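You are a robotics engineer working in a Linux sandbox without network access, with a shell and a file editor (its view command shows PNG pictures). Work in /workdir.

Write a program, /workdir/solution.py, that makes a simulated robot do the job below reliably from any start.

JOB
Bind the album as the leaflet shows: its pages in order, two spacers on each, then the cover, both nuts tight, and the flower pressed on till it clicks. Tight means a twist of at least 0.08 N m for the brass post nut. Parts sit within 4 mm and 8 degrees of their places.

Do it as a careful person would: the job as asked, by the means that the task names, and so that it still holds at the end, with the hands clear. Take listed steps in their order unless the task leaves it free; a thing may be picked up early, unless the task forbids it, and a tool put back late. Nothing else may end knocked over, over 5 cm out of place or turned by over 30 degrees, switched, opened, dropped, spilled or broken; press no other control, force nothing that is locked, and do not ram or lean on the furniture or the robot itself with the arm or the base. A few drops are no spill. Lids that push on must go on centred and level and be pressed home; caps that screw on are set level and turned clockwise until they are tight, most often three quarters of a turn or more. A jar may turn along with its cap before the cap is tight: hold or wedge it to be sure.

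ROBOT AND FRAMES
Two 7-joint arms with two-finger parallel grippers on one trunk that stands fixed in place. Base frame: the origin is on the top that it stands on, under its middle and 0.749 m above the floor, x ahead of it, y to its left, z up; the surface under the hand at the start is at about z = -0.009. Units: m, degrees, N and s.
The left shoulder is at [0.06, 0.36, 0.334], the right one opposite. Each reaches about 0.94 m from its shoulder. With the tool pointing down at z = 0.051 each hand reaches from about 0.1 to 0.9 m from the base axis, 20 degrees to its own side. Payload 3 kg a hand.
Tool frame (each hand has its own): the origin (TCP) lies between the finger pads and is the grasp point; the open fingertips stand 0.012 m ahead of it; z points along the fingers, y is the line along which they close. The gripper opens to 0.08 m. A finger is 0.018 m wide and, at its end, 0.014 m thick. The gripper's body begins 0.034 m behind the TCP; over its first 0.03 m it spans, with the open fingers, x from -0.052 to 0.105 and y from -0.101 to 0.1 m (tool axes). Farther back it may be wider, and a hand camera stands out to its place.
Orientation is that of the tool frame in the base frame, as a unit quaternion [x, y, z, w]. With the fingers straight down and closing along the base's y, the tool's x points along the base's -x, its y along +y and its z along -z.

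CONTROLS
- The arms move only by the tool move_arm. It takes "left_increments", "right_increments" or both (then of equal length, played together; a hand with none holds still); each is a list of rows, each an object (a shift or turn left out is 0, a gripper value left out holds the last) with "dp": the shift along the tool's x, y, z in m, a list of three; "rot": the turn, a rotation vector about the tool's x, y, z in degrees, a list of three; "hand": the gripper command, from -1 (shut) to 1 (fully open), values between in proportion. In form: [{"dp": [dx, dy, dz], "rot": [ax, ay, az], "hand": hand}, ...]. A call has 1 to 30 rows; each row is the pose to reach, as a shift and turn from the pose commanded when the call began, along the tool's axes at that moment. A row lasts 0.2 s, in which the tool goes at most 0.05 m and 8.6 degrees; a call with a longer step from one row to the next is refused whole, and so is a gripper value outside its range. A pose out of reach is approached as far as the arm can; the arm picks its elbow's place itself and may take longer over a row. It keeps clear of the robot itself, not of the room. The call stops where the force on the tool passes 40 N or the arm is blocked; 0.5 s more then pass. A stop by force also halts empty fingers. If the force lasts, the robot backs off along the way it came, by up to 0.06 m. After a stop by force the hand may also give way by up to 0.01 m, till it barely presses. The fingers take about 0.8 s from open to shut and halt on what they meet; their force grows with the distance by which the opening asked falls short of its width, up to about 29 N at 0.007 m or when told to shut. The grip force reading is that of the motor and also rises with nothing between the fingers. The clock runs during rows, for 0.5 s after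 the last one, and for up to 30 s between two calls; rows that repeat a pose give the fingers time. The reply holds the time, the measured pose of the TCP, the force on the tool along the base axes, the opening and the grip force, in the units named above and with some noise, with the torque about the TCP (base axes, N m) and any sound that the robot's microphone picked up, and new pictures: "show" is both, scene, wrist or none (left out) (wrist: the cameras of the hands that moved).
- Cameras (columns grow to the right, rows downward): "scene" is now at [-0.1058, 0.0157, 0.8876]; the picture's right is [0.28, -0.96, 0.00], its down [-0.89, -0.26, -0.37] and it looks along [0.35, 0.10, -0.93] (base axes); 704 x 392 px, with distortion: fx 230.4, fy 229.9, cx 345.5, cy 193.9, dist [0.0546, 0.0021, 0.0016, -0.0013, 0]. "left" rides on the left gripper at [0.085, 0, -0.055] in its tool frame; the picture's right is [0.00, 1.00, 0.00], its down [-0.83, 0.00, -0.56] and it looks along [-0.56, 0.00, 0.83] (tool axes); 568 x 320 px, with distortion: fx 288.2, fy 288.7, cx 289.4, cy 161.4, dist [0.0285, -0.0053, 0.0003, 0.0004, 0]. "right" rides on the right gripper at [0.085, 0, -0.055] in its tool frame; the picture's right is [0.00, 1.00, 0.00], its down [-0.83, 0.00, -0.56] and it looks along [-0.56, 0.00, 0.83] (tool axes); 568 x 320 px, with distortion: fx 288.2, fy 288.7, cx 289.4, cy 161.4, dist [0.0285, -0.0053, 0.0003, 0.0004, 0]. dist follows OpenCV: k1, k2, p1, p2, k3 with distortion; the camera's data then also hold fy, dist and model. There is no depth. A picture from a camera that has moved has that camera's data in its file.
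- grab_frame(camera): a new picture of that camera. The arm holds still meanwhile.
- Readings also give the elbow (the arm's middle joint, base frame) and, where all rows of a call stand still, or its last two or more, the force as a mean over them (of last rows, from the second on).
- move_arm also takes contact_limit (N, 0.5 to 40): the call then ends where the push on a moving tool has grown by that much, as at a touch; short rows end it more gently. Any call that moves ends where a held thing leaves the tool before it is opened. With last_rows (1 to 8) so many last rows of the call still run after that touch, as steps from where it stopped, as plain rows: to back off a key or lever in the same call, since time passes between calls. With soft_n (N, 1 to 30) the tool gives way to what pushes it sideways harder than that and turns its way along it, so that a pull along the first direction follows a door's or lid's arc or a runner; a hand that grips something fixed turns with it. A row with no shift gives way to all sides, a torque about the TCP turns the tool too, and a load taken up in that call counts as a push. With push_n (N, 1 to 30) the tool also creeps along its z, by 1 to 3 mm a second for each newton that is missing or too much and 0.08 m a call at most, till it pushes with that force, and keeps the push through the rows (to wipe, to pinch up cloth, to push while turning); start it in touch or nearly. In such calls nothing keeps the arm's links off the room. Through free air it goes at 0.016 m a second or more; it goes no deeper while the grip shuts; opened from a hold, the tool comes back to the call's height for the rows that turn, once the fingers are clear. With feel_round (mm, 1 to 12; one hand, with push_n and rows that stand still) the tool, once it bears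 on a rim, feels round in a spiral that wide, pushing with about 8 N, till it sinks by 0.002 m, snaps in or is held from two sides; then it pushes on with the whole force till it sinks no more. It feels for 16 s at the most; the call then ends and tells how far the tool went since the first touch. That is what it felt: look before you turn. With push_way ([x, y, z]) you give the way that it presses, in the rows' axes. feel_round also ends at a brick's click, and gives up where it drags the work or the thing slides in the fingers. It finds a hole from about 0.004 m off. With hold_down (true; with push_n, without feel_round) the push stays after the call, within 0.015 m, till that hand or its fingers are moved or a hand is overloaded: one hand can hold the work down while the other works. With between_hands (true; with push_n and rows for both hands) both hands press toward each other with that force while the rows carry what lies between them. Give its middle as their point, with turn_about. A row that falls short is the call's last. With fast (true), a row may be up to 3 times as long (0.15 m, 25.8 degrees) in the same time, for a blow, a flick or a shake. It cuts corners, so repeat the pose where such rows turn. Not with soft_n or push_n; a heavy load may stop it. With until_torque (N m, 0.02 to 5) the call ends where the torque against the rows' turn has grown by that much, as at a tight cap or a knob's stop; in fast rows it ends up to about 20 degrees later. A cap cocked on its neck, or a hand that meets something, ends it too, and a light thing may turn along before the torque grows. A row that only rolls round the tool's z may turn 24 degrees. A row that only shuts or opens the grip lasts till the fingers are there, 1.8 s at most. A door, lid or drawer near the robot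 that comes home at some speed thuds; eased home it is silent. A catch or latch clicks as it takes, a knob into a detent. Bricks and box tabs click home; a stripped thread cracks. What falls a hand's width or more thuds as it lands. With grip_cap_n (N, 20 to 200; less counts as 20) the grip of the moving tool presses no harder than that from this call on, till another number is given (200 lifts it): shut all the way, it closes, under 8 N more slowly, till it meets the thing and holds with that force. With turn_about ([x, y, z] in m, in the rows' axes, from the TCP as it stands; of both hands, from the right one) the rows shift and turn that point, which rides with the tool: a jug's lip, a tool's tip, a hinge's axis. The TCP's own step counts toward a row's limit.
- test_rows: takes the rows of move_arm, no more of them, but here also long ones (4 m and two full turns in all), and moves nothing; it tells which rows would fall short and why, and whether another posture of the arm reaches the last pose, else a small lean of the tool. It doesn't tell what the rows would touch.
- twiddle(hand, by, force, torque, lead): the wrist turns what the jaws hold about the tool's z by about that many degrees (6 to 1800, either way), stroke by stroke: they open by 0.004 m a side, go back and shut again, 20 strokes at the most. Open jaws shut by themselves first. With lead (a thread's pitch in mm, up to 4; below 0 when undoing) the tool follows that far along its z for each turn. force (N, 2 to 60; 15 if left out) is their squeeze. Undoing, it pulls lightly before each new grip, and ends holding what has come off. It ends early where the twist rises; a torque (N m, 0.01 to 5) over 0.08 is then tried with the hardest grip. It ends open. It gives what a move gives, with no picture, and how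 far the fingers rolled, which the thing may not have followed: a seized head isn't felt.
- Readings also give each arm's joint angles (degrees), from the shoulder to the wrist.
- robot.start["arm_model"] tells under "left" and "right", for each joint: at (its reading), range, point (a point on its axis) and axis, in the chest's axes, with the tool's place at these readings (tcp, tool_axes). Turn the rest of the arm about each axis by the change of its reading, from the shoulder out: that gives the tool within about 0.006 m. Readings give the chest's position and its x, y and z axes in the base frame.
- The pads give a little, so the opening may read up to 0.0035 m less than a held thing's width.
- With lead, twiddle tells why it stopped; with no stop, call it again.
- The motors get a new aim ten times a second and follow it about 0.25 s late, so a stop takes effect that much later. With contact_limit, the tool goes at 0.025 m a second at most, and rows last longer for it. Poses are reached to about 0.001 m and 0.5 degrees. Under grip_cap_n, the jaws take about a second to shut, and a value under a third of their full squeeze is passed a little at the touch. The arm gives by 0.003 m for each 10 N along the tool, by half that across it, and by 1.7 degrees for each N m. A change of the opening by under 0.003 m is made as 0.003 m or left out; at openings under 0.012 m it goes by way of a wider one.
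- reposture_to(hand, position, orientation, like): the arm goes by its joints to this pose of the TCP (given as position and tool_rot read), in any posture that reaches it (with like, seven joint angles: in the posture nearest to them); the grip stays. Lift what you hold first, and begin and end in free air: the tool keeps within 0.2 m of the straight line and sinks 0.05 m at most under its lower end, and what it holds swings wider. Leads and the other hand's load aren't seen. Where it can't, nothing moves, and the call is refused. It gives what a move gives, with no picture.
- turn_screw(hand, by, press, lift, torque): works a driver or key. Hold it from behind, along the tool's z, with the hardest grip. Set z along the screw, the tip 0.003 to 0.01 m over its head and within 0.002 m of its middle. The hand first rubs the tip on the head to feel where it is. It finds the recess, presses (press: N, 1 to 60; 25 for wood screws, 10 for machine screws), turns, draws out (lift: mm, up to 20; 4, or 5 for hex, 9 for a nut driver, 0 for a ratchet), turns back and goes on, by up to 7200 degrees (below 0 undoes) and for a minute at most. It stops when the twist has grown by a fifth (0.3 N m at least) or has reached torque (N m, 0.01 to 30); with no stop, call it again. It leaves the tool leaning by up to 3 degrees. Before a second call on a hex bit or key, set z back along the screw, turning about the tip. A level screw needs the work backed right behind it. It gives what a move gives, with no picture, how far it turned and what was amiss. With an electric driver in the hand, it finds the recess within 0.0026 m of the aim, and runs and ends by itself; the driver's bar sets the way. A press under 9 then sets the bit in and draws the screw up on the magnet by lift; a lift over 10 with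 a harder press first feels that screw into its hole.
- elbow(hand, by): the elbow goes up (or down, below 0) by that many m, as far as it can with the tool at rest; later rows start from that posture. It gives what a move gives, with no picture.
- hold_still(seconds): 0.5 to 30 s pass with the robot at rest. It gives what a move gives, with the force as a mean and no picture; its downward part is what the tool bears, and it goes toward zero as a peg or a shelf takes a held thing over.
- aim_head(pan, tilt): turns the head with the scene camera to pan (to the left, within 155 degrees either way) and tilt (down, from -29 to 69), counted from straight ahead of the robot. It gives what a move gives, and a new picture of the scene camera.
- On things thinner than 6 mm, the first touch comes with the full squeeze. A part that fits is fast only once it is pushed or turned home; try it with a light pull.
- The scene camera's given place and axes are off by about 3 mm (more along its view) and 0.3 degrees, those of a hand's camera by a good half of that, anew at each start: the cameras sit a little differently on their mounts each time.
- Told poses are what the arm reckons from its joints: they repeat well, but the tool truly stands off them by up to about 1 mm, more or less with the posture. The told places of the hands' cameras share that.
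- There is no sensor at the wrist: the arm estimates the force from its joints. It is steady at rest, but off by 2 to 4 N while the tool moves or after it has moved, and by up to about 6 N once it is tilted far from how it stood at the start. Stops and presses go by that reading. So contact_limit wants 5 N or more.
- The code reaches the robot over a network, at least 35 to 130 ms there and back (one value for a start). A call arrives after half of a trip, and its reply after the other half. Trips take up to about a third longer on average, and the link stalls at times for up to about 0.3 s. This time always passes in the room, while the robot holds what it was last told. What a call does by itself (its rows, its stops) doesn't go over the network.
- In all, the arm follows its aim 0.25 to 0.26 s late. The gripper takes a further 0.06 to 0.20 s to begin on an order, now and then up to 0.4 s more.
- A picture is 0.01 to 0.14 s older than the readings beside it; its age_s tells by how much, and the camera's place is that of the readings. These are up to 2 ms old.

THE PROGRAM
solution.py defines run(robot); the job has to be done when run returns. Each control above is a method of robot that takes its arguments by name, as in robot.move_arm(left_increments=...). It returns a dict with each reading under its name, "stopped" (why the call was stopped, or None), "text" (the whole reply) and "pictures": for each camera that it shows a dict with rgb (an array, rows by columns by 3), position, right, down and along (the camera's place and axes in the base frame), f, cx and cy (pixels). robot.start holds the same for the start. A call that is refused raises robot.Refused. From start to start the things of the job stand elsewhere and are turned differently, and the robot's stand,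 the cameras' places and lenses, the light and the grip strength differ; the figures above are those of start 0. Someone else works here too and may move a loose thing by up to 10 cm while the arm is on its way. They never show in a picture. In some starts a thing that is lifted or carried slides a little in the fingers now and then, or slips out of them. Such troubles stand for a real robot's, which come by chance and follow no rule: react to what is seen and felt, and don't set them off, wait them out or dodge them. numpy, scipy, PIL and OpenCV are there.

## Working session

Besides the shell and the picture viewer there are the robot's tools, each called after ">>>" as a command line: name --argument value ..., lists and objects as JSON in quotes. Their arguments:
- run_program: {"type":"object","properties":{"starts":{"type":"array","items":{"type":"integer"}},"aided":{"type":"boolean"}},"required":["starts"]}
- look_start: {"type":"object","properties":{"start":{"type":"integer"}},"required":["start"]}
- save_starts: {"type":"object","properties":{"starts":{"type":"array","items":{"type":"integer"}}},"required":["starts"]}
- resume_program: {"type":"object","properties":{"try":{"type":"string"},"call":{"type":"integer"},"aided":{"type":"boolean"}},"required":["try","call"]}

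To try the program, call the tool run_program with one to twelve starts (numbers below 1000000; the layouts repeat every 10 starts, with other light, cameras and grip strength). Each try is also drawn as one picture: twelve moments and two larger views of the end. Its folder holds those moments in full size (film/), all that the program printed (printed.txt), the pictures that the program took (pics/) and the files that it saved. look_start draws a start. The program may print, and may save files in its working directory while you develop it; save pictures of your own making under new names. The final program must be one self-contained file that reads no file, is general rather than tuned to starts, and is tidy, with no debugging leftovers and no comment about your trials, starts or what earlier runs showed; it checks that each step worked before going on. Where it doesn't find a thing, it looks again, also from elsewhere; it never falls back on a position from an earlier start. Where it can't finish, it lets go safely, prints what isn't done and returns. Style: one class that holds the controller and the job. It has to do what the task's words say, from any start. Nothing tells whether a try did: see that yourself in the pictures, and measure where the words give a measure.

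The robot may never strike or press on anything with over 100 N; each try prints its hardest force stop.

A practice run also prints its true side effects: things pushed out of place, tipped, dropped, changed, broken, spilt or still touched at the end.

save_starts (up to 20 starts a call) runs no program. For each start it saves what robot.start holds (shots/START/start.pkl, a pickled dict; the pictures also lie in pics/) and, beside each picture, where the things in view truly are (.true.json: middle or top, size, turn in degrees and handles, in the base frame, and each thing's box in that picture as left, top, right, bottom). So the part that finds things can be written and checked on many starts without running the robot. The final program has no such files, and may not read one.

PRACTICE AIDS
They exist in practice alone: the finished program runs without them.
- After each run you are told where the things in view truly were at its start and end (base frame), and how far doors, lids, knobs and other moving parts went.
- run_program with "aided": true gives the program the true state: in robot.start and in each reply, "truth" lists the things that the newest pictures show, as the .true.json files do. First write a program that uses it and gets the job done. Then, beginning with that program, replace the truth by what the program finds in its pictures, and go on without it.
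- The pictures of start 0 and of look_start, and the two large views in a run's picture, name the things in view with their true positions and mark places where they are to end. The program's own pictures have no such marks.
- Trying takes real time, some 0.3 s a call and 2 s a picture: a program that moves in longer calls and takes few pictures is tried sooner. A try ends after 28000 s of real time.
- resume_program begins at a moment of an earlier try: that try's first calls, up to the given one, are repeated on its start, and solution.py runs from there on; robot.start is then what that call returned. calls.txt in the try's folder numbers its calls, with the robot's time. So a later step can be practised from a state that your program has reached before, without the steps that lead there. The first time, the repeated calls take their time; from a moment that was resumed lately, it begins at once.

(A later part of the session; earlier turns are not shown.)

```bash
cd /workdir && cat src/a_head.py src/b_kit.py
```

```text
"""Binds the post album: five pages with two spacers on each, the cover, two nuts and the flower.

Lengths are in metres and angles in degrees. The pose of a thing is (x, y, z, yaw, pitch, roll) of
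the middle of its underside in the base frame.
"""
import heapq
import itertools
from types import SimpleNamespace

import cv2
import numpy as np
from scipy.spatial.transform import Rotation

# ---------------------------------------------------------------------------- the album kit

PAGES = ('pink', 'yellow', 'green', 'blue', 'orange')  # in the leaflet's order
SHEETS = PAGES + ('cover',)
SMALL_PARTS = ('spacer', 'nut', 'flower')
SIZE = {**{page: (0.126, 0.086, 0.0022) for page in PAGES},
        'cover': (0.13, 0.09, 0.003), 'board': (0.13, 0.09, 0.003),
        'spacer': (0.016, 0.016, 0.008), 'nut': (0.022, 0.022, 0.011), 'flower': (0.0276, 0.0276, 0.009)}
# A dropped part may land on its edge, with its axis along x, or upside down. It then is a kind of its own.
EDGEWISE, UPTURNED = tuple(f'edgewise {part}' for part in SMALL_PARTS), ('upturned nut', 'upturned flower')
SIZE.update({f'{lie} {part}': SIZE[part][::order] for part in SMALL_PARTS
             for lie, order in (('edgewise', -1), ('upturned', 1))})
ROUND = SMALL_PARTS + UPTURNED
LAYER = SIZE['pink'][2] + SIZE['spacer'][2]

# Places on a sheet or the board, from its middle; rectangles are (x0, x1, y0, y1).
HOLES = np.array([(-0.052, 0.026, 0), (-0.052, -0.026, 0)])
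STUD = np.array([0.041, -0.021, 0])
PHOTO = (-0.032, 0.027, -0.0091, 0.0357)
CAPTION = (-0.029, 0.023, -0.035, -0.0165)
CHIP = (0.033, 0.055, -0.011, 0.011)
LABEL = (-0.008, 0.044, 0.011, 0.029)
HANDLE_HEIGHT = 0.008  # of a page's wooden chip and of the cover's label
HOLE_RADIUS, PIN_RADIUS, PETAL_RADIUS, HEART_RADIUS = 0.00325, 0.0024, 0.0047, 0.0042
CHAMFER = 0.001  # at the tips of the posts and the stud
STUD_HEIGHT = 0.004
BOARD_FACE, POST_TOP = 0.009, 0.0695  # above the table
COVER_FACE = BOARD_FACE + len(PAGES) * LAYER + SIZE['cover'][2]
JIG = (0.154, 0.134, 0.016)
JIG_RAILS = [rail for side in (-1, 1) for rail in (((0, side * 0.0565, 0), (JIG[0], 0.021, JIG[2])),
                                                   ((side * 0.0715, 0, 0), (0.011, JIG[1], JIG[2])))]
LEAFLET = (0.42, 0.193, 0.265)
LEAFLET_RUN = 0.153  # how far the top of its face stands behind the foot

WOOD = np.array([1.1667, 1.0367, 0.7967], np.float32)  # the table's red, green and blue
# Redness and yellowness, counted from those of the wood.
COLOURS = {'pink': (0.38, -0.32), 'yellow': (0.12, 0.66), 'green': (-0.72, 0.5), 'blue': (-0.45, -0.87),
           'orange': (0.62, 0.33), 'cover': (-0.8, -0.21), 'board': (-0.83, -0.21)}
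GLARE = 5.2  # the log brightness from which brass loses its colour


def part_of(kind):
    return kind.split()[-1]


def binding_steps():
    """The leaflet's steps: a name, the kind of part, and its place counted from the table under the board."""
    height = BOARD_FACE
    for page in PAGES:
        yield f'the {page} page', page, up(height)
        for hole, post in zip(HOLES, ('far', 'near')):
            yield f'the {post} spacer on the {page} page', 'spacer', hole + up(height + SIZE[page][2])
        height += LAYER
    yield 'the cover', 'cover', up(height)
    for hole, post in zip(HOLES, ('far', 'near')):
        yield f'the {post} nut', 'nut', hole + up(COVER_FACE)
    yield 'the flower', 'flower', STUD + up(COVER_FACE)


# ---------------------------------------------------------------------------- geometry

def rot_z(angle):
    c, s = np.cos(np.radians(angle)), np.sin(np.radians(angle))
    o = np.zeros_like(c)
    return np.stack([c, -s, o, s, c, o, o, o, o + 1], -1).reshape(np.shape(c) + (3, 3))


def rot_y(angle):
    c, s = np.cos(np.radians(angle)), np.sin(np.radians(angle))
    o = np.zeros_like(c)
    return np.stack([c, o, s, o, o + 1, o, -s, o, c], -1).reshape(np.shape(c) + (3, 3))


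def wrap(angle, period=360):
    return (angle + period / 2) % period - period / 2


def heading(vector):
    return np.degrees(np.arctan2(vector[1], vector[0]))


def length(vectors):
    return np.linalg.norm(vectors, axis=-1)


def up(height):
    return np.array([0, 0, height], float)


def level(point, yaw=0.0):
    return np.r_[point, yaw, 0.0, 0.0]


def raised(pose, height):
    return pose + level(up(height))


def turned(pose, angle):
    return pose + level(up(0), angle)


def axes_of(pose):
    return Rotation.from_euler('ZYX', pose[..., 3:], degrees=True).as_matrix()


def on(pose, points):
    """Where points of a thing are when it has this pose."""
    return pose[:3] + np.asarray(points) @ axes_of(pose).T


def shifted(pose, point):
    """The pose of a point of a thing."""
    return np.r_[on(pose, point), pose[3:]]


def block(pose, size, rounding=0.0):
    """A solid that stands on the pose: a box, or with rounding an upright cylinder."""
    half = np.array(size, float) / 2
    return on(pose, up(half[2])), axes_of(pose), half - (rounding, rounding, 0), rounding


def distance_to(blocks, points):
    """From each point to the nearest of the solids; 0 inside of one."""
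    nearest = np.full(np.shape(points)[:-1], np.inf)
    for middle, axes, half, rounding in blocks:
        out = np.maximum(np.abs((points - middle) @ axes) - half, 0)
        nearest = np.minimum(nearest, np.hypot(np.maximum(length(out[..., :2]) - rounding, 0), out[..., 2]))
    return nearest


def blocks_of(kind, pose):
    if kind not in SHEETS:
        return [block(pose, SIZE[kind], SIZE[kind][0] / 2)]
    size = (0.052, 0.018, HANDLE_HEIGHT) if kind == 'cover' else (0.027, 0.027, HANDLE_HEIGHT)
    return [block(pose, SIZE[kind]), block(shifted(pose, handle_of(kind)), size)]


def handle_of(kind):
    """The foot of what the fingers take, in the thing's own frame."""
    if kind not in SHEETS:
        return np.zeros(3)
    x0, x1, y0, y1 = LABEL if kind == 'cover' else CHIP
    return np.array([(x0 + x1) / 2, (y0 + y1) / 2, SIZE[kind][2]])


def underside(kind):
    """Points spread over the underside of a thing."""
    long, wide, _ = SIZE[kind]
    return np.array(list(itertools.product(np.linspace(-long / 2, long / 2, 2 + int(long / 0.02)),
                                           np.linspace(-wide / 2, wide / 2, 2 + int(wide / 0.02)), [0])))


def surroundings(board, leaflet):
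    """Solids for the leaflet, for all that is behind it and for the workplaces to either side."""
    wide, deep, high = LEAFLET
    slope = np.degrees(np.arctan2(LEAFLET_RUN, high))
    face = shifted(leaflet, (0, -deep / 2 - 0.002, 0)) + (0, 0, 0, 90, slope, 0)
    solids = [block(shifted(face, (deep / 2, 0, 0)), (deep, wide, np.hypot(high, LEAFLET_RUN))),
              block(shifted(leaflet, (0, deep / 2 + 0.12, 0)), (3, 0.2, 1.2))]
    for side in (-1, 1):
        solids += [block(shifted(board, (side * 1.13, 0, 0)), (1, 2, 0.07)),
                   block(shifted(board, (side * 1.2, 0.48, 0)), (1, 1, 0.28))]
    return solids
```

```bash
cd /workdir && cat src/d_arm.py src/e_hold.py && sed -n 1,330p src/f_job.py
```

```text
# ---------------------------------------------------------------------------- the arms
# The figures are those of the right arm; the left one is its mirror image.

HANDS = ('left', 'right')
OTHER = {'left': 'right', 'right': 'left'}
MIRROR = {'left': np.diag([1.0, -1.0, 1.0]), 'right': np.eye(3)}
FOOT, SHOULDER = np.array([0.06, -0.36, 0]), np.array([0.06, -0.36, 0.334])
UPPER_ARM, FOREARM, WRIST = np.array([(0.0825, 0, 0.316), (-0.0825, 0, 0.384), (-0.088, 0, 0.207)])
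JOINT_ENDS = np.array([(-164, 164), (-99, 99), (-164, 164), (30, 174), (-164, 164), (-33, 130), (-209, 119)])
FINGERTIP, FINGER_HALF_WIDTH, PALM, FULL_GAP = 0.012, 0.009, 0.034, 0.08

# Balls that cover the arm: link, middle in the link's frame, radius. Link 7 is the tool.
BALLS = np.array(
    [(0, 0, 0, .01, .072), (0, 0, 0, .055, .066), (0, 0, 0, .1, .06), (0, -.06, 0, .07, .06),
     (0, -.09, .03, .02, .065), (0, -.09, -.03, .02, .065), (0, 0, .065, -.005, .032), (0, 0, -.065, -.005, .032),
     (1, 0, 0, -.19, .057), (1, 0, 0, -.15, .057), (1, 0, -.015, -.115, .057), (1, 0, -.05, -.06, .052),
     (1, 0, -.075, 0, .056), (1, 0, -.025, 0, .057),
     (2, 0, .025, 0, .057), (2, 0, .075, 0, .056), (2, 0, .05, .06, .052), (2, 0, .012, .12, .057),
     (2, 0, 0, .17, .057),
     (3, 0, 0, .216, .057), (3, .015, .015, .256, .052), (3, .0825, .06, .316, .052), (3, .0825, .02, .316, .052),
     (4, 0, -.02, 0, .052), (4, 0, -.06, 0, .052), (4, -.0825, 0, .095, .056), (4, -.07, -.015, .06, .052),
     (5, 0, 0, -.22, .054), (5, 0, .05, -.18, .04), (5, 0, .075, -.13, .032), (5, 0, .085, -.085, .034),
     (5, 0, .09, -.045, .037), (5, 0, .08, 0, .05), (5, 0, .035, 0, .05), (5, 0, -.005, 0, .05),
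     (6, -.088, 0, -.035, .047), (6, -.088, 0, .01, .047), (7, 0, 0, -.16, .046), (7, 0, 0, -.13, .046),
     (7, .09, 0, -.064, .025), (7, .06, 0, -.09, .015), (7, -.028, 0, -.065, .026), (7, 0, -.065, -.125, .028)]
    + [(7, 0, y, z, r) for y in (-.077, -.04, 0, .04, .077) for z, r in ((-.058, .025), (-.088, .028))]
    + [(7, 0, side * y, z, r) for side in (-1, 1) for y, z, r in ((.021, 0, .013), (.03, -.025, .016))])
LINK, RADIUS = BALLS[:, 0].astype(int), BALLS[:, 4]
SWINGING = (LINK >= 3) & ((LINK < 7) | (BALLS[:, 3] < -PALM))  # all that sweeps the room, but for the fingers
FEET = [block(level(MIRROR[hand] @ FOOT - up(0.02)), (0.15, 0.15, 0.4), 0.075) for hand in HANDS]
PLATE_CORNERS = [MIRROR[hand] @ FOOT + rot_z(bearing) @ (radius, 0, 0)  # of the square plates under the feet
                 for hand in HANDS for bearing in (-45, 45) for radius in (0.11, 0.121)]
MAST = [block(level((0, 0, -0.01)), (0.108, 0.108, 0.065), 0.054),
        block(level((-0.045, 0, 0.05)), (0.17, 0.07, 0.07)),
        block(np.array([-0.025, 0, 0.12, 0, -7, 0]), (0.05, 0.05, 0.68)),
        block(level((-0.12, 0, 0.78)), (0.2, 0.2, 0.2))]


def tool_axes(yaw, lean=0.0):
    """Fingers down with the camera looking along yaw; leaning turns the camera to look more steeply."""
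    return rot_z(yaw) @ rot_y(180 + lean)


def turn_between(start, end):
    """The rotation vector from one orientation to another, about the first one's axes."""
    return Rotation.from_matrix(np.swapaxes(start, -1, -2) @ end).as_rotvec(degrees=True)


def link_frames(hand, joints):
    """Origins and axes of the foot, the six links and the tool, for each row of joint angles."""
    joints = np.atleast_2d(joints)
    axes = [rot_z(np.zeros(len(joints)))]
    for number in range(7):
        axes.append(axes[-1] @ (rot_y if number % 2 else rot_z)(joints[:, number]))
    shoulder = axes[0] @ SHOULDER
    elbow = shoulder + axes[3] @ UPPER_ARM
    wrist = elbow + axes[4] @ FOREARM
    origins = [axes[0] @ FOOT, shoulder, shoulder, shoulder, elbow, wrist, wrist, wrist + axes[6] @ WRIST]
    return np.stack(origins, 1) @ MIRROR[hand], MIRROR[hand] @ np.stack(axes, 1) @ MIRROR[hand]


def ball_middles(hand, joints):
    origins, axes = link_frames(hand, joints)
    return origins[:, LINK] + np.einsum('nkij,kj->nki', axes[:, LINK], BALLS[:, 1:4] @ MIRROR[hand])


def least_gap(balls, some, other_balls, others):
    """For each posture, the least distance between two sets of balls."""
    first, second = balls[:, some], other_balls[:, others].transpose(0, 2, 1)
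    squares = np.sum(first ** 2, 2, keepdims=True) + np.sum(second ** 2, 1, keepdims=True) - 2 * first @ second
    return (np.sqrt(np.abs(squares)) - RADIUS[some, None] - RADIUS[others]).min((1, 2))


def joint_room(joints):
    """How far the joint that is nearest to an end is from it."""
    return np.minimum(joints - JOINT_ENDS[:, 0], JOINT_ENDS[:, 1] - joints).min(-1)


def awkwardness(joints):
    """A cost for a swung elbow, a stretched arm and joints near their ends."""
    return (np.abs(joints[..., 2]) / 100 + (joints[..., 2] / 55) ** 4 + np.abs(joints[..., 4]) / 30
            + np.maximum(0, 65 - joints[..., 3]) / 20 + np.maximum(0, 7 - joint_room(joints)) / 2)


def postures(hand, position, axes):
    """Joint angles that reach a pose of the tool, the least awkward first."""
    position, axes = MIRROR[hand] @ position, MIRROR[hand] @ axes @ MIRROR[hand]
    plain = heading(position - SHOULDER) - heading(np.cross(axes[:, 1], up(1)))
    q7 = np.arange(JOINT_ENDS[6, 0] - 1, JOINT_ENDS[6, 1], 3.0) + plain % 3
    frame6 = axes @ rot_z(-q7)
    reach = position - frame6 @ WRIST - SHOULDER
    upper, fore = length(UPPER_ARM), length(FOREARM)
    found = []
    with np.errstate(invalid='ignore'):
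        q4 = np.degrees(np.arccos((length(reach) ** 2 - upper ** 2 - fore ** 2) / (2 * upper * fore))
                        + np.arctan2(UPPER_ARM[0], UPPER_ARM[2]) - np.arctan2(FOREARM[0], FOREARM[2]))
        reach4, reach6 = rot_y(-q4) @ UPPER_ARM + FOREARM, np.einsum('nji,nj->ni', frame6, reach)
        for wrist_side, shoulder_side in itertools.product((1, -1), repeat=2):
            q6 = np.degrees(wrist_side * np.arccos(reach4[:, 2] / np.hypot(reach6[:, 0], reach6[:, 2]))
                            - np.arctan2(reach6[:, 0], reach6[:, 2]))
            q5 = wrap(heading(reach4.T) - heading(np.einsum('nij,nj->in', rot_y(q6), reach6)))
            frame3 = frame6 @ rot_y(-q6) @ rot_z(-q5) @ rot_y(-q4)
            q1 = heading(shoulder_side * frame3[:, :, 2].T)
            q2 = shoulder_side * np.degrees(np.arccos(frame3[:, 2, 2]))
            q3 = heading(shoulder_side * (frame3[:, 2] * (-1, 1, 1)).T)
            found.append(np.stack([q1, q2, q3, q4, q5, wrap(q6), q7], 1))
    found = np.vstack(found)
    found = found[joint_room(found) > 1.5]
    return found[np.argsort(awkwardness(found))]


def follow(hand, joints, position, axes):
    """Where these postures go when rows take the tool to a nearby pose: by the least joint motion."""
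    for _ in range(3):
        origins, frames = link_frames(hand, joints)
        hinges = np.stack([frames[:, k + 1, :, 1] if k % 2 else MIRROR[hand][1, 1] * frames[:, k + 1, :, 2]
                           for k in range(7)], 1)
        jacobian = np.dstack([np.cross(hinges, origins[:, 7:] - origins[:, 1:]), hinges])
        error = np.c_[position - origins[:, 7], Rotation.from_matrix(axes @ frames[:, 7].transpose(0, 2, 1)).as_rotvec()]
        joints = joints + np.degrees(np.einsum('ni,nij->nj', error, np.linalg.pinv(jacobian)))
    return joints


def ring_posture(hand, inward, radius, height, lean=0.0):
    """The plain posture with the tool at this bearing and distance from the arm's own foot."""
    yaw = inward * MIRROR[hand][1, 1]
    return postures(hand, MIRROR[hand] @ FOOT + rot_z(yaw) @ (radius, 0, height), tool_axes(yaw, lean))[0]


def stepping_stones(hand, ends):
    """Postures that may serve on the way between these two: plain ones, and others close to either end."""
    origins, axes = link_frames(hand, ends)
    bearings = heading((origins[:, 7] @ MIRROR[hand] - FOOT).T)
    rings = [ring_posture(hand, 0, radius, height) for radius in (0.35, 0.45) for height in (0.17, 0.34)]
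    stones = [np.r_[q1, ring[1:6], q7] for q1 in (*np.linspace(*bearings, 3), -20, 20)
              for ring in rings for q7 in ends[:, 6]]
    for end, position, turn, bearing in zip(ends, origins[:, 7], axes[:, 7], bearings):
        for shift in (up(0.08), *(rot_z(np.arange(0, 360, 60)) @ (0.08, 0, 0.04))):
            near = follow(hand, end[None], position + shift, turn)[0]
            halfway = (near + np.r_[bearing, rings[2][1:6], near[6]]) / 2
            stones += [near, follow(hand, halfway[None], position + 1.5 * shift, link_frames(hand, halfway)[1][0, 7])[0]]
    return np.array([stone for stone in stones if joint_room(stone) > 3])


# ---------------------------------------------------------------------------- holding things

# For each kind: its width between the fingers, and the turn after which they fit on it again.
GRIPS = {'pink': (0.025, 90), 'yellow': (0.028, 36), 'green': (0.028, 60), 'blue': (0.027, 30),
         'orange': (0.023, 90), 'cover': (0.018, 180), 'spacer': (0.016, 15), 'nut': (0.022, 15),
         'flower': (0.025, 60)}
GRIPS.update({kind: GRIPS[part_of(kind)] for kind in UPTURNED})
GRIPS.update({kind: (GRIPS[part_of(kind)][0] + 0.0015, 30) for kind in EDGEWISE})
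TIP_ROOM = 0.0015  # under the fingertips while they hold a thing
SIDE_ROOM = 0.005  # between each open finger and the thing
CLOSE = 0.03  # the height over its goal from which the tool goes down slowly
# The corners of the gripper's body that come down when it leans.
HEELS = np.array([(x, y, -0.0465) for x in (-0.052, 0.1) for y in (-0.024, -0.012, 0, 0.012, 0.024)])


def make_hold(hand, kind, turn=0, lean=0, ahead=0.0):
    """A way to hold a thing; grip is its pose from the TCP of a tool that has this lean and no yaw."""
    corner = tool_axes(0, abs(lean)) @ (-FINGER_HALF_WIDTH, 0, FINGERTIP)  # the lowest one of a finger
    lowest = min(corner[2], *HEELS @ tool_axes(0, lean)[2])
    room = TIP_ROOM if lean < 50 else TIP_ROOM / 3
    place = (min(corner[0], 0) + ahead, 0, lowest - room) - rot_z(turn) @ handle_of(kind)
    return SimpleNamespace(hand=hand, kind=kind, turn=turn, lean=lean, ahead=ahead, room=room, grip=level(place, turn))


def tool_for(hold, pose):
    """The tool's position and axes that put the held thing at this pose."""
    turn = axes_of(pose) @ axes_of(hold.grip).T
    return pose[:3] - turn @ hold.grip[:3], turn @ tool_axes(0, hold.lean)


def withdrawn(position, axes, rise=CLOSE):
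    """Where the tool is when it has risen from a place: steeply at first, then back along the fingers."""
    return position + up(rise) + axes[:, 2] / axes[2, 2] * (1, 1, 0) * (rise - 0.65 * min(rise, CLOSE))


def finger_points(gap):
    """The corners of both fingers and the points halfway between them, in the tool frame."""
    one = FINGER[np.array(np.triu_indices(len(FINGER)))].mean(0) + (0, gap / 2, 0)
    return np.vstack([one, one * (1, -1, 1)])


# ---------------------------------------------------------------------------- the job

HOVER = 0.115  # height of the TCP over the table before it goes down to a thing
PARKED = ring_posture('right', -60, 0.36, 0.38)
# From where a hand looks over the table (bearing, radius, height, lean), and how that changes with setbacks.
SURVEY = np.array([(inward, 0.35, 0.36, 8) for inward in (-45, 10, 60)]
                  + [(inward, 0.27, 0.36, 32) for inward in (55, 0, -60)])
SURVEY_SHIFT = np.array([-8, 0.02, 0, 0])
# The leans with which a thing may be taken, and how far ahead of the pads' middle it then sits.
STANCES = [(lean, 0) for lean in (0, 15, -15, -25, 28, 38, 46, 51, 55)] + [(57, 0.002), (10, -0.007), (-10, 0.007)]
TIPPING_LEANS = (-30, 52)  # taken with the first and laid down with the second, a part makes a quarter turn
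# Room that an arm keeps from itself, from the other arm and from the furniture.
WIDE_BERTH, CLOSE_BERTH = np.array([0.055, 0.05, 0.025]), np.array([0.024, 0.04, 0.004])
# Where a hole is tried in turn until it takes its pin.
SEARCH = [rot_z(turn) @ (radius, 0, 0) for radius, step in ((0, 360), (0.0016, 60), (0.003, 36))
          for turn in range(0, 360, step)]
# The turns against the board in which a part may be put on.
SEAT_TURNS = {**dict.fromkeys(SHEETS, (0,)), **dict.fromkeys(('spacer', 'nut'), (0, -25, 25, 180, 155, 205)),
              'flower': (-90, 90)}
TOUCH, PRESS = 7, 30  # N
GIVE = 0.0004  # by which a hand backs off after a touch
PAD_GIVE = 0.0015  # by which the opening reads less than a held thing's width
TIGHT, THREAD_PITCH = 0.14, 0.9  # N m, mm
SURE = 0.88  # the score from which a sighted thing is taken for real
TRIES = 10


class AlbumBinder:
    """Drives the robot and binds the album. A step that goes wrong raises RuntimeError and is tried again."""

    def __init__(self, robot):
        self.robot = robot
        self.reading = robot.start
        self.flaws = {}  # the mount error and the colour cast of each hand's camera
        self.table = 0.0
        self.touches = []  # heights at which the fingers have felt the table
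        self.board = None  # its pose, at the height of the table
        self.pile = BOARD_FACE  # height of the album's topmost face
        self.room = list(MAST)
        self.steps = list(binding_steps())
        self.done = 0
        self.things = []  # the loose parts
        self.first_look = None  # its views, and where the sheets and the small parts lay in them
        self.hold = None
        self.clicked = False
        self.setbacks = 0  # in the present step
        self.in_doubt = False  # whether a part may be elsewhere than listed
        self.brought = False  # whether the present step's part has been on its way to the album
        self.misses = []  # poses at which a closer look found nothing
        self.dice = np.random.default_rng(0)

    # ------------------------------------------------------------------------ readings and plain moves

    def joints(self, hand):
        return np.array(self.reading[f'{hand}_joint angles'], float)

    def tool(self, hand):
        return (np.array(self.reading[f'{hand}_position'], float),
                Rotation.from_quat(self.reading[f'{hand}_tool_rot']).as_matrix())

    def gap(self, hand):
        return self.reading[f'{hand}_finger_gap']

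    def picture(self, camera):
        return self.robot.grab_frame(camera=camera)['pictures'][camera]

    def look(self, hand):
        return make_view(self.picture(hand), self.gap(hand), *self.flaws[hand])

    def look_twice(self, hand):
        """A view from a step to the roomier side, and one from where the hand is."""
        position, axes = self.tool(hand)
        sides = position + np.outer((-0.05, 0.05), axes[:, 1])
        joints = follow(hand, np.tile(self.joints(hand), (2, 1)), sides, axes)
        room = np.c_[self.spare_room(hand, joints, self.room) - CLOSE_BERTH, joint_room(joints) / 200].min(1)
        self.glide(hand, sides[room.argmax()], axes)
        aside = self.look(hand)
        self.glide(hand, position, axes)
        return [aside, self.look(hand)]

    def command(self, control, **arguments):
        """Calls a control of the robot and tells why it stopped early, if it did."""
        self.reading = getattr(self.robot, control)(**arguments)
        stopped = self.reading['stopped']
        self.clicked |= any(sound in str(self.reading.get('heard')) for sound in ('snap', 'click'))
        if self.hold and ('left the' in (stopped or '') or self.gap(self.hold.hand) < 0.004):
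            kind, self.hold = self.hold.kind, None
            raise RuntimeError(f'the {kind} slipped out of the fingers')
        return stopped

    def glide(self, hand, position, axes=None, step=0.025, **options):
        """Moves the tool in a straight line, in rows of about this length."""
        start, start_axes = self.tool(hand)
        shift = (position - start) @ start_axes
        turn = np.zeros(3) if axes is None else turn_between(start_axes, axes)
        count = int(np.clip(np.ceil(max(length(shift) / step, length(turn) / 6)), 1, 30))
        rows = [{'dp': (share * shift).tolist(), 'rot': (share * turn).tolist()}
                for share in np.arange(1, count + 1) / count]
        return self.command('move_arm', **{f'{hand}_increments': rows}, **options)

    def carry(self, pose, **options):
        return self.glide(self.hold.hand, *tool_for(self.hold, pose), **options)

    def reach(self, hand, position, axes, **options):
        """Glides where the arm's own foot may be in the way: the tool goes round it and may stay a little short."""
        foot = MIRROR[hand] @ FOOT
        for _ in range(8):
            stopped = self.glide(hand, position, axes, **options)
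            if stopped or 'out of reach' not in self.reading['text']:
                return stopped
            back = self.tool(hand)[0] + rot_z(heading(position - foot)) @ (0.002, 0, 0)
            self.glide(hand, back)
            position = max(position, np.r_[back[:2], position[2]], key=lambda point: length(point - foot))
        return 'out of reach'

    def set_gap(self, hand, gap):
        self.command('move_arm', **{f'{hand}_increments': [{'hand': float(2 * gap / FULL_GAP - 1)}]})

    def open_for(self, hand, kind):
        self.set_gap(hand, GRIPS[kind][0] + 2 * SIDE_ROOM)

    def hover_over(self, position, axes):
        return withdrawn(position, axes, self.table + HOVER - position[2])

    def rise(self, hand):
        position, axes = self.tool(hand)
        hover = self.hover_over(position, axes)
        if hover[2] > position[2] + CLOSE and length((hover - position)[:2]) > 0.005:
            self.reach(hand, withdrawn(position, axes), axes, step=0.01)
        if hover[2] > position[2] + 0.005:
            self.reach(hand, hover, axes, step=0.02)

    def approach(self, hold, pose):
        position, axes = tool_for(hold, pose)
        self.reach(hold.hand, withdrawn(position, axes), axes)

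    def let_go(self):
        hold, self.hold = self.hold, None
        self.open_for(hold.hand, hold.kind)
        self.rise(hold.hand)

    # ------------------------------------------------------------------------ ways for the arms

    def solids(self):
        """The furniture, the table and the album as far as it is bound."""
        if self.board is None:
            return self.room
        return self.room + [block(raised(self.board, -0.1), (3, 3, 0.096))] + self.album(HANDLE_HEIGHT)

    def album(self, headroom=0.0):
        """The solids of the jig, the posts and the pile of sheets."""
        parts = JIG_RAILS + [(hole, (0.008, 0.008, POST_TOP)) for hole in HOLES]
        parts.append((up(0), (*SIZE['board'][:2], self.pile + headroom)))
        return [block(shifted(self.board, place), size) for place, size in parts]

    def ground(self, point):
        """The height of what is under a point: the album, the jig or the table."""
        heights = self.table + np.array([JIG[2], self.pile])
        solid = distance_to(self.album(), [(*point[:2], height) for height in heights]) < 0.001
        return max(heights[solid], default=self.table)

    def spare_room(self, hand, joints, solids, other_joints=PARKED):
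        """For each posture, the distance of the arm from itself, from the other arm and from the solids."""
        balls, others = ball_middles(hand, joints), ball_middles(OTHER[hand], other_joints)
        return np.c_[least_gap(balls, SWINGING & (LINK >= 5), balls, LINK <= 2),
                     least_gap(balls, SWINGING, others, LINK >= 0),
                     (distance_to(solids, balls[:, SWINGING]) - RADIUS[SWINGING]).min(1)]

    def room_on_the_way(self, hand, joints):
        """The same beyond the wide berth, and that of the fingers with what they hold."""
        points = finger_points(self.gap(hand))
        if self.hold and self.hold.hand == hand:
            points = np.vstack([points, on(self.hold.grip, underside(self.hold.kind)) @ tool_axes(0, self.hold.lean)])
        origins, axes = link_frames(hand, joints)
        points = origins[:, 7:] + points @ axes[:, 7].transpose(0, 2, 1)
        free = np.minimum(distance_to(self.solids() + FEET, points), points[..., 2] - self.table - 0.03)
        spare = self.spare_room(hand, joints, self.solids(), self.joints(OTHER[hand]))
        return np.c_[spare - WIDE_BERTH, free.min(1) - 0.02]

    def route(self, hand, goal):
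        """The postures through which an arm gets to the goal, by straight moves of its joints."""
        ends = np.array([self.joints(hand), goal])
        least = np.minimum(0, self.room_on_the_way(hand, ends).min(0)) - 0.004
        nodes = np.vstack([ends, stepping_stones(hand, ends)])
        nodes = nodes[(self.room_on_the_way(hand, nodes) > least).all(1)]
        effort = 40 + length((nodes[:, None] - nodes) * (1, 1, 1, 1, 0.5, 0.5, 0.3))
        effort *= 1 + self.setbacks * self.dice.random(effort.shape)

        def is_free(first, last):
            joints = np.linspace(first, last, 3 + int(np.abs(last - first).max() / 3))
            way = link_frames(hand, joints)[0][:, 7]
            return (length(way - np.linspace(way[0], way[-1], len(way))).max() < 0.17
                    and way[:, 2].min() > min(way[0, 2], way[-1, 2]) - 0.04
                    and (self.room_on_the_way(hand, joints) > least).all())

        queue, reached = [(0, 0, [0])], set()
        while queue:
            _, cost, path = heapq.heappop(queue)
            if path[-1] in reached or len(path) > 1 and not is_free(*nodes[path[-2:]]):
                continue
            if path[-1] == 1:
                return nodes[path[1:]]
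            reached.add(path[-1])
            for node in set(range(len(nodes))) - reached:
                further = cost + effort[path[-1], node]
                heapq.heappush(queue, (further + (node != 1) * effort[node, 1], further, path + [node]))
        raise RuntimeError(f'the {hand} arm has no free way')

    def swing(self, hand, joints, short=False):
        """Moves an arm to a posture by its joints. A refused swing is made in short parts, and those by rows."""
        position, axes = (part[0, 7] for part in link_frames(hand, joints))
        try:
            stopped = self.command('reposture_to', hand=hand, position=position.tolist(), like=joints.tolist(),
                                   orientation=Rotation.from_matrix(axes).as_quat().tolist())
        except self.robot.Refused:
            stopped = (self.glide(hand, position, axes) if short else
                       any(self.swing(hand, part, True) for part in np.linspace(self.joints(hand), joints, 9)[1:]))
        return stopped or length(self.tool(hand)[0] - position) > 0.02

    def travel(self, hand, goal):
        """Takes an arm to a posture through free air."""
        if np.abs(goal - self.joints(hand)).max() > 3 and any(self.swing(hand, one) for one in self.route(hand, goal)):
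            raise RuntimeError(f'the {hand} arm was stopped on its way')

    def park(self, hand):
        self.travel(hand, PARKED)

    def go_to(self, way):
        self.park(OTHER[way.hold.hand])
        self.travel(way.hold.hand, way.joints)

    def way_to(self, hold, pose, neighbours=None):
        """The posture from which the hand gets down to a thing at this pose, with its cost; None if there is none.

        Without neighbours to keep the fingers clear of, the pose is one on the album."""
        position, axes = tool_for(hold, pose)
        free, solids = 0.02, self.room
        if neighbours is not None:
            corners = position + np.vstack([HEELS, finger_points(GRIPS[hold.kind][0] + 2 * SIDE_ROOM)]) @ axes.T
            free, solids = min(free, distance_to(neighbours, corners).min()), self.solids()
        if free < 0.002:
            return None
        hover = self.hover_over(position, axes)
        above = postures(hold.hand, hover, axes)[:60]
        above = above[(self.spare_room(hold.hand, above, solids) > WIDE_BERTH).all(1)] if len(above) else above
        below, cost = above, awkwardness(above) + 100 * (0.02 - free)
        stages = [(point, axes) for point in (*np.linspace(hover, withdrawn(position, axes), 3)[1:],
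                                              position - up(hold.room))]
        if hold.kind == 'nut' and neighbours is None:
            stages += [(position, axes @ rot_z(turn)) for turn in (25, 50, 75)]
        for stage in stages:
            if not len(above):
                return None
            below = follow(hold.hand, below, *stage)
            spare = self.spare_room(hold.hand, below, solids) - CLOSE_BERTH
            cost = cost + 30 * np.maximum(0.02 - spare.min(1), 0) + 300 * np.maximum(0.013 - spare[:, 0], 0)
            good = (spare > 0).all(1) & (joint_room(below) > 1.5)
            above, below, cost = above[good], below[good], cost[good]
        if not len(above):
            return None
        return SimpleNamespace(hold=hold, pose=pose, joints=above[cost.argmin()], cost=cost.min())

    def parts(self):
        """The kinds and poses of the loose parts and of those that were put on the album last."""
        return ([(thing.kind, thing.pose) for thing in self.things]
                + [(kind, shifted(self.board, place)) for _, kind, place in self.steps[:self.done][-3:]])

    def neighbours(self, kind, pose):
        """The solids around a thing that lies at this pose, but for those that it lies on."""
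        solids = self.album() + [solid for other, place in self.parts() if 0 < length((place - pose)[:2]) < 0.2
                                 for solid in blocks_of(other, place)]
        return self.room + [solid for solid in solids if distance_to([solid], on(pose, handle_of(kind))) > 0.004]

    def ways_to_take(self, kind, pose, holds):
        neighbours = self.neighbours(kind, pose)
        turns = range(0, 360, GRIPS[kind][1]) if kind in ROUND else (0,)
        return [way for hold in holds for turn in turns if (way := self.way_to(hold, turned(pose, turn), neighbours))]

    # ------------------------------------------------------------------------ finding things

    def unfold(self):
        """Takes both hands from where they start up to their parking places."""
        for hand in HANDS:
            x, y, z = self.tool(hand)[0]
            self.glide(hand, np.array([x, y, max(z, 0.33)]), step=0.04)
            self.glide(hand, np.array([min(x, 0.44), y, 0.36]), step=0.04)
        for hand in sorted(HANDS, key=lambda side: abs(self.joints(side)[0])):
            self.travel(hand, np.r_[0, PARKED[1:]])
            self.park(hand)

    def survey(self):
        """Looks over the table with both hands and lists the loose parts."""
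        views = []
        for hand in HANDS:
            self.rise(hand)
            self.park(hand)
        for hand in HANDS:
            self.set_gap(hand, FULL_GAP)
            pictures = []
            for stop in SURVEY + self.setbacks // 2 * SURVEY_SHIFT:
                self.travel(hand, ring_posture(hand, *stop))
                pictures.append(self.picture(hand))
            self.park(hand)
            self.flaws[hand] = mount_error_of(pictures), cast_of(pictures)
            views += [make_view(picture, FULL_GAP, *self.flaws[hand]) for picture in pictures]
        if self.board is None:
            self.find_workplace(views)
        self.things, self.in_doubt = [], False
        self.list_sheets(views)
        self.list_small_parts(views)
        self.first_look = self.first_look or SimpleNamespace(
            views=views, sheets={thing.kind: thing.pose for thing in self.things if thing.kind in SHEETS},
            places=[thing.pose for thing in self.things if thing.kind in SMALL_PARTS])

    def missing(self, kind):
        """How many more loose parts of a kind are needed than are listed."""
        return (sum(step[1] == part_of(kind) for step in self.steps[self.done:])
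                - sum(part_of(thing.kind) == part_of(kind) for thing in self.things))

    def keep(self, views, found, least):
        """Lists as many of the sighted things as are missing: those that the views agree on best."""
        things = []
        for sighting in found:
            if self.missing(sighting.kind) > sum(thing.kind == sighting.kind and thing.score > 0.99 for thing in things):
                kind, pose, score = self.appraise(views, sighting.kind, sighting.pose)
                score -= 0.06 * sum(length((pose - miss)[:2]) < 0.01 for miss in self.misses)
                score -= 0.2 * (kind in EDGEWISE and pose[2] < self.ground(pose) - 0.005)  # too flat
                if kind not in SHEETS or on(pose, underside(kind))[:, 2].max() < self.table + 0.006:
                    pose = level(np.r_[pose[:2], self.ground(pose)], pose[3])
                things.append(SimpleNamespace(kind=kind, pose=pose, score=score))
```

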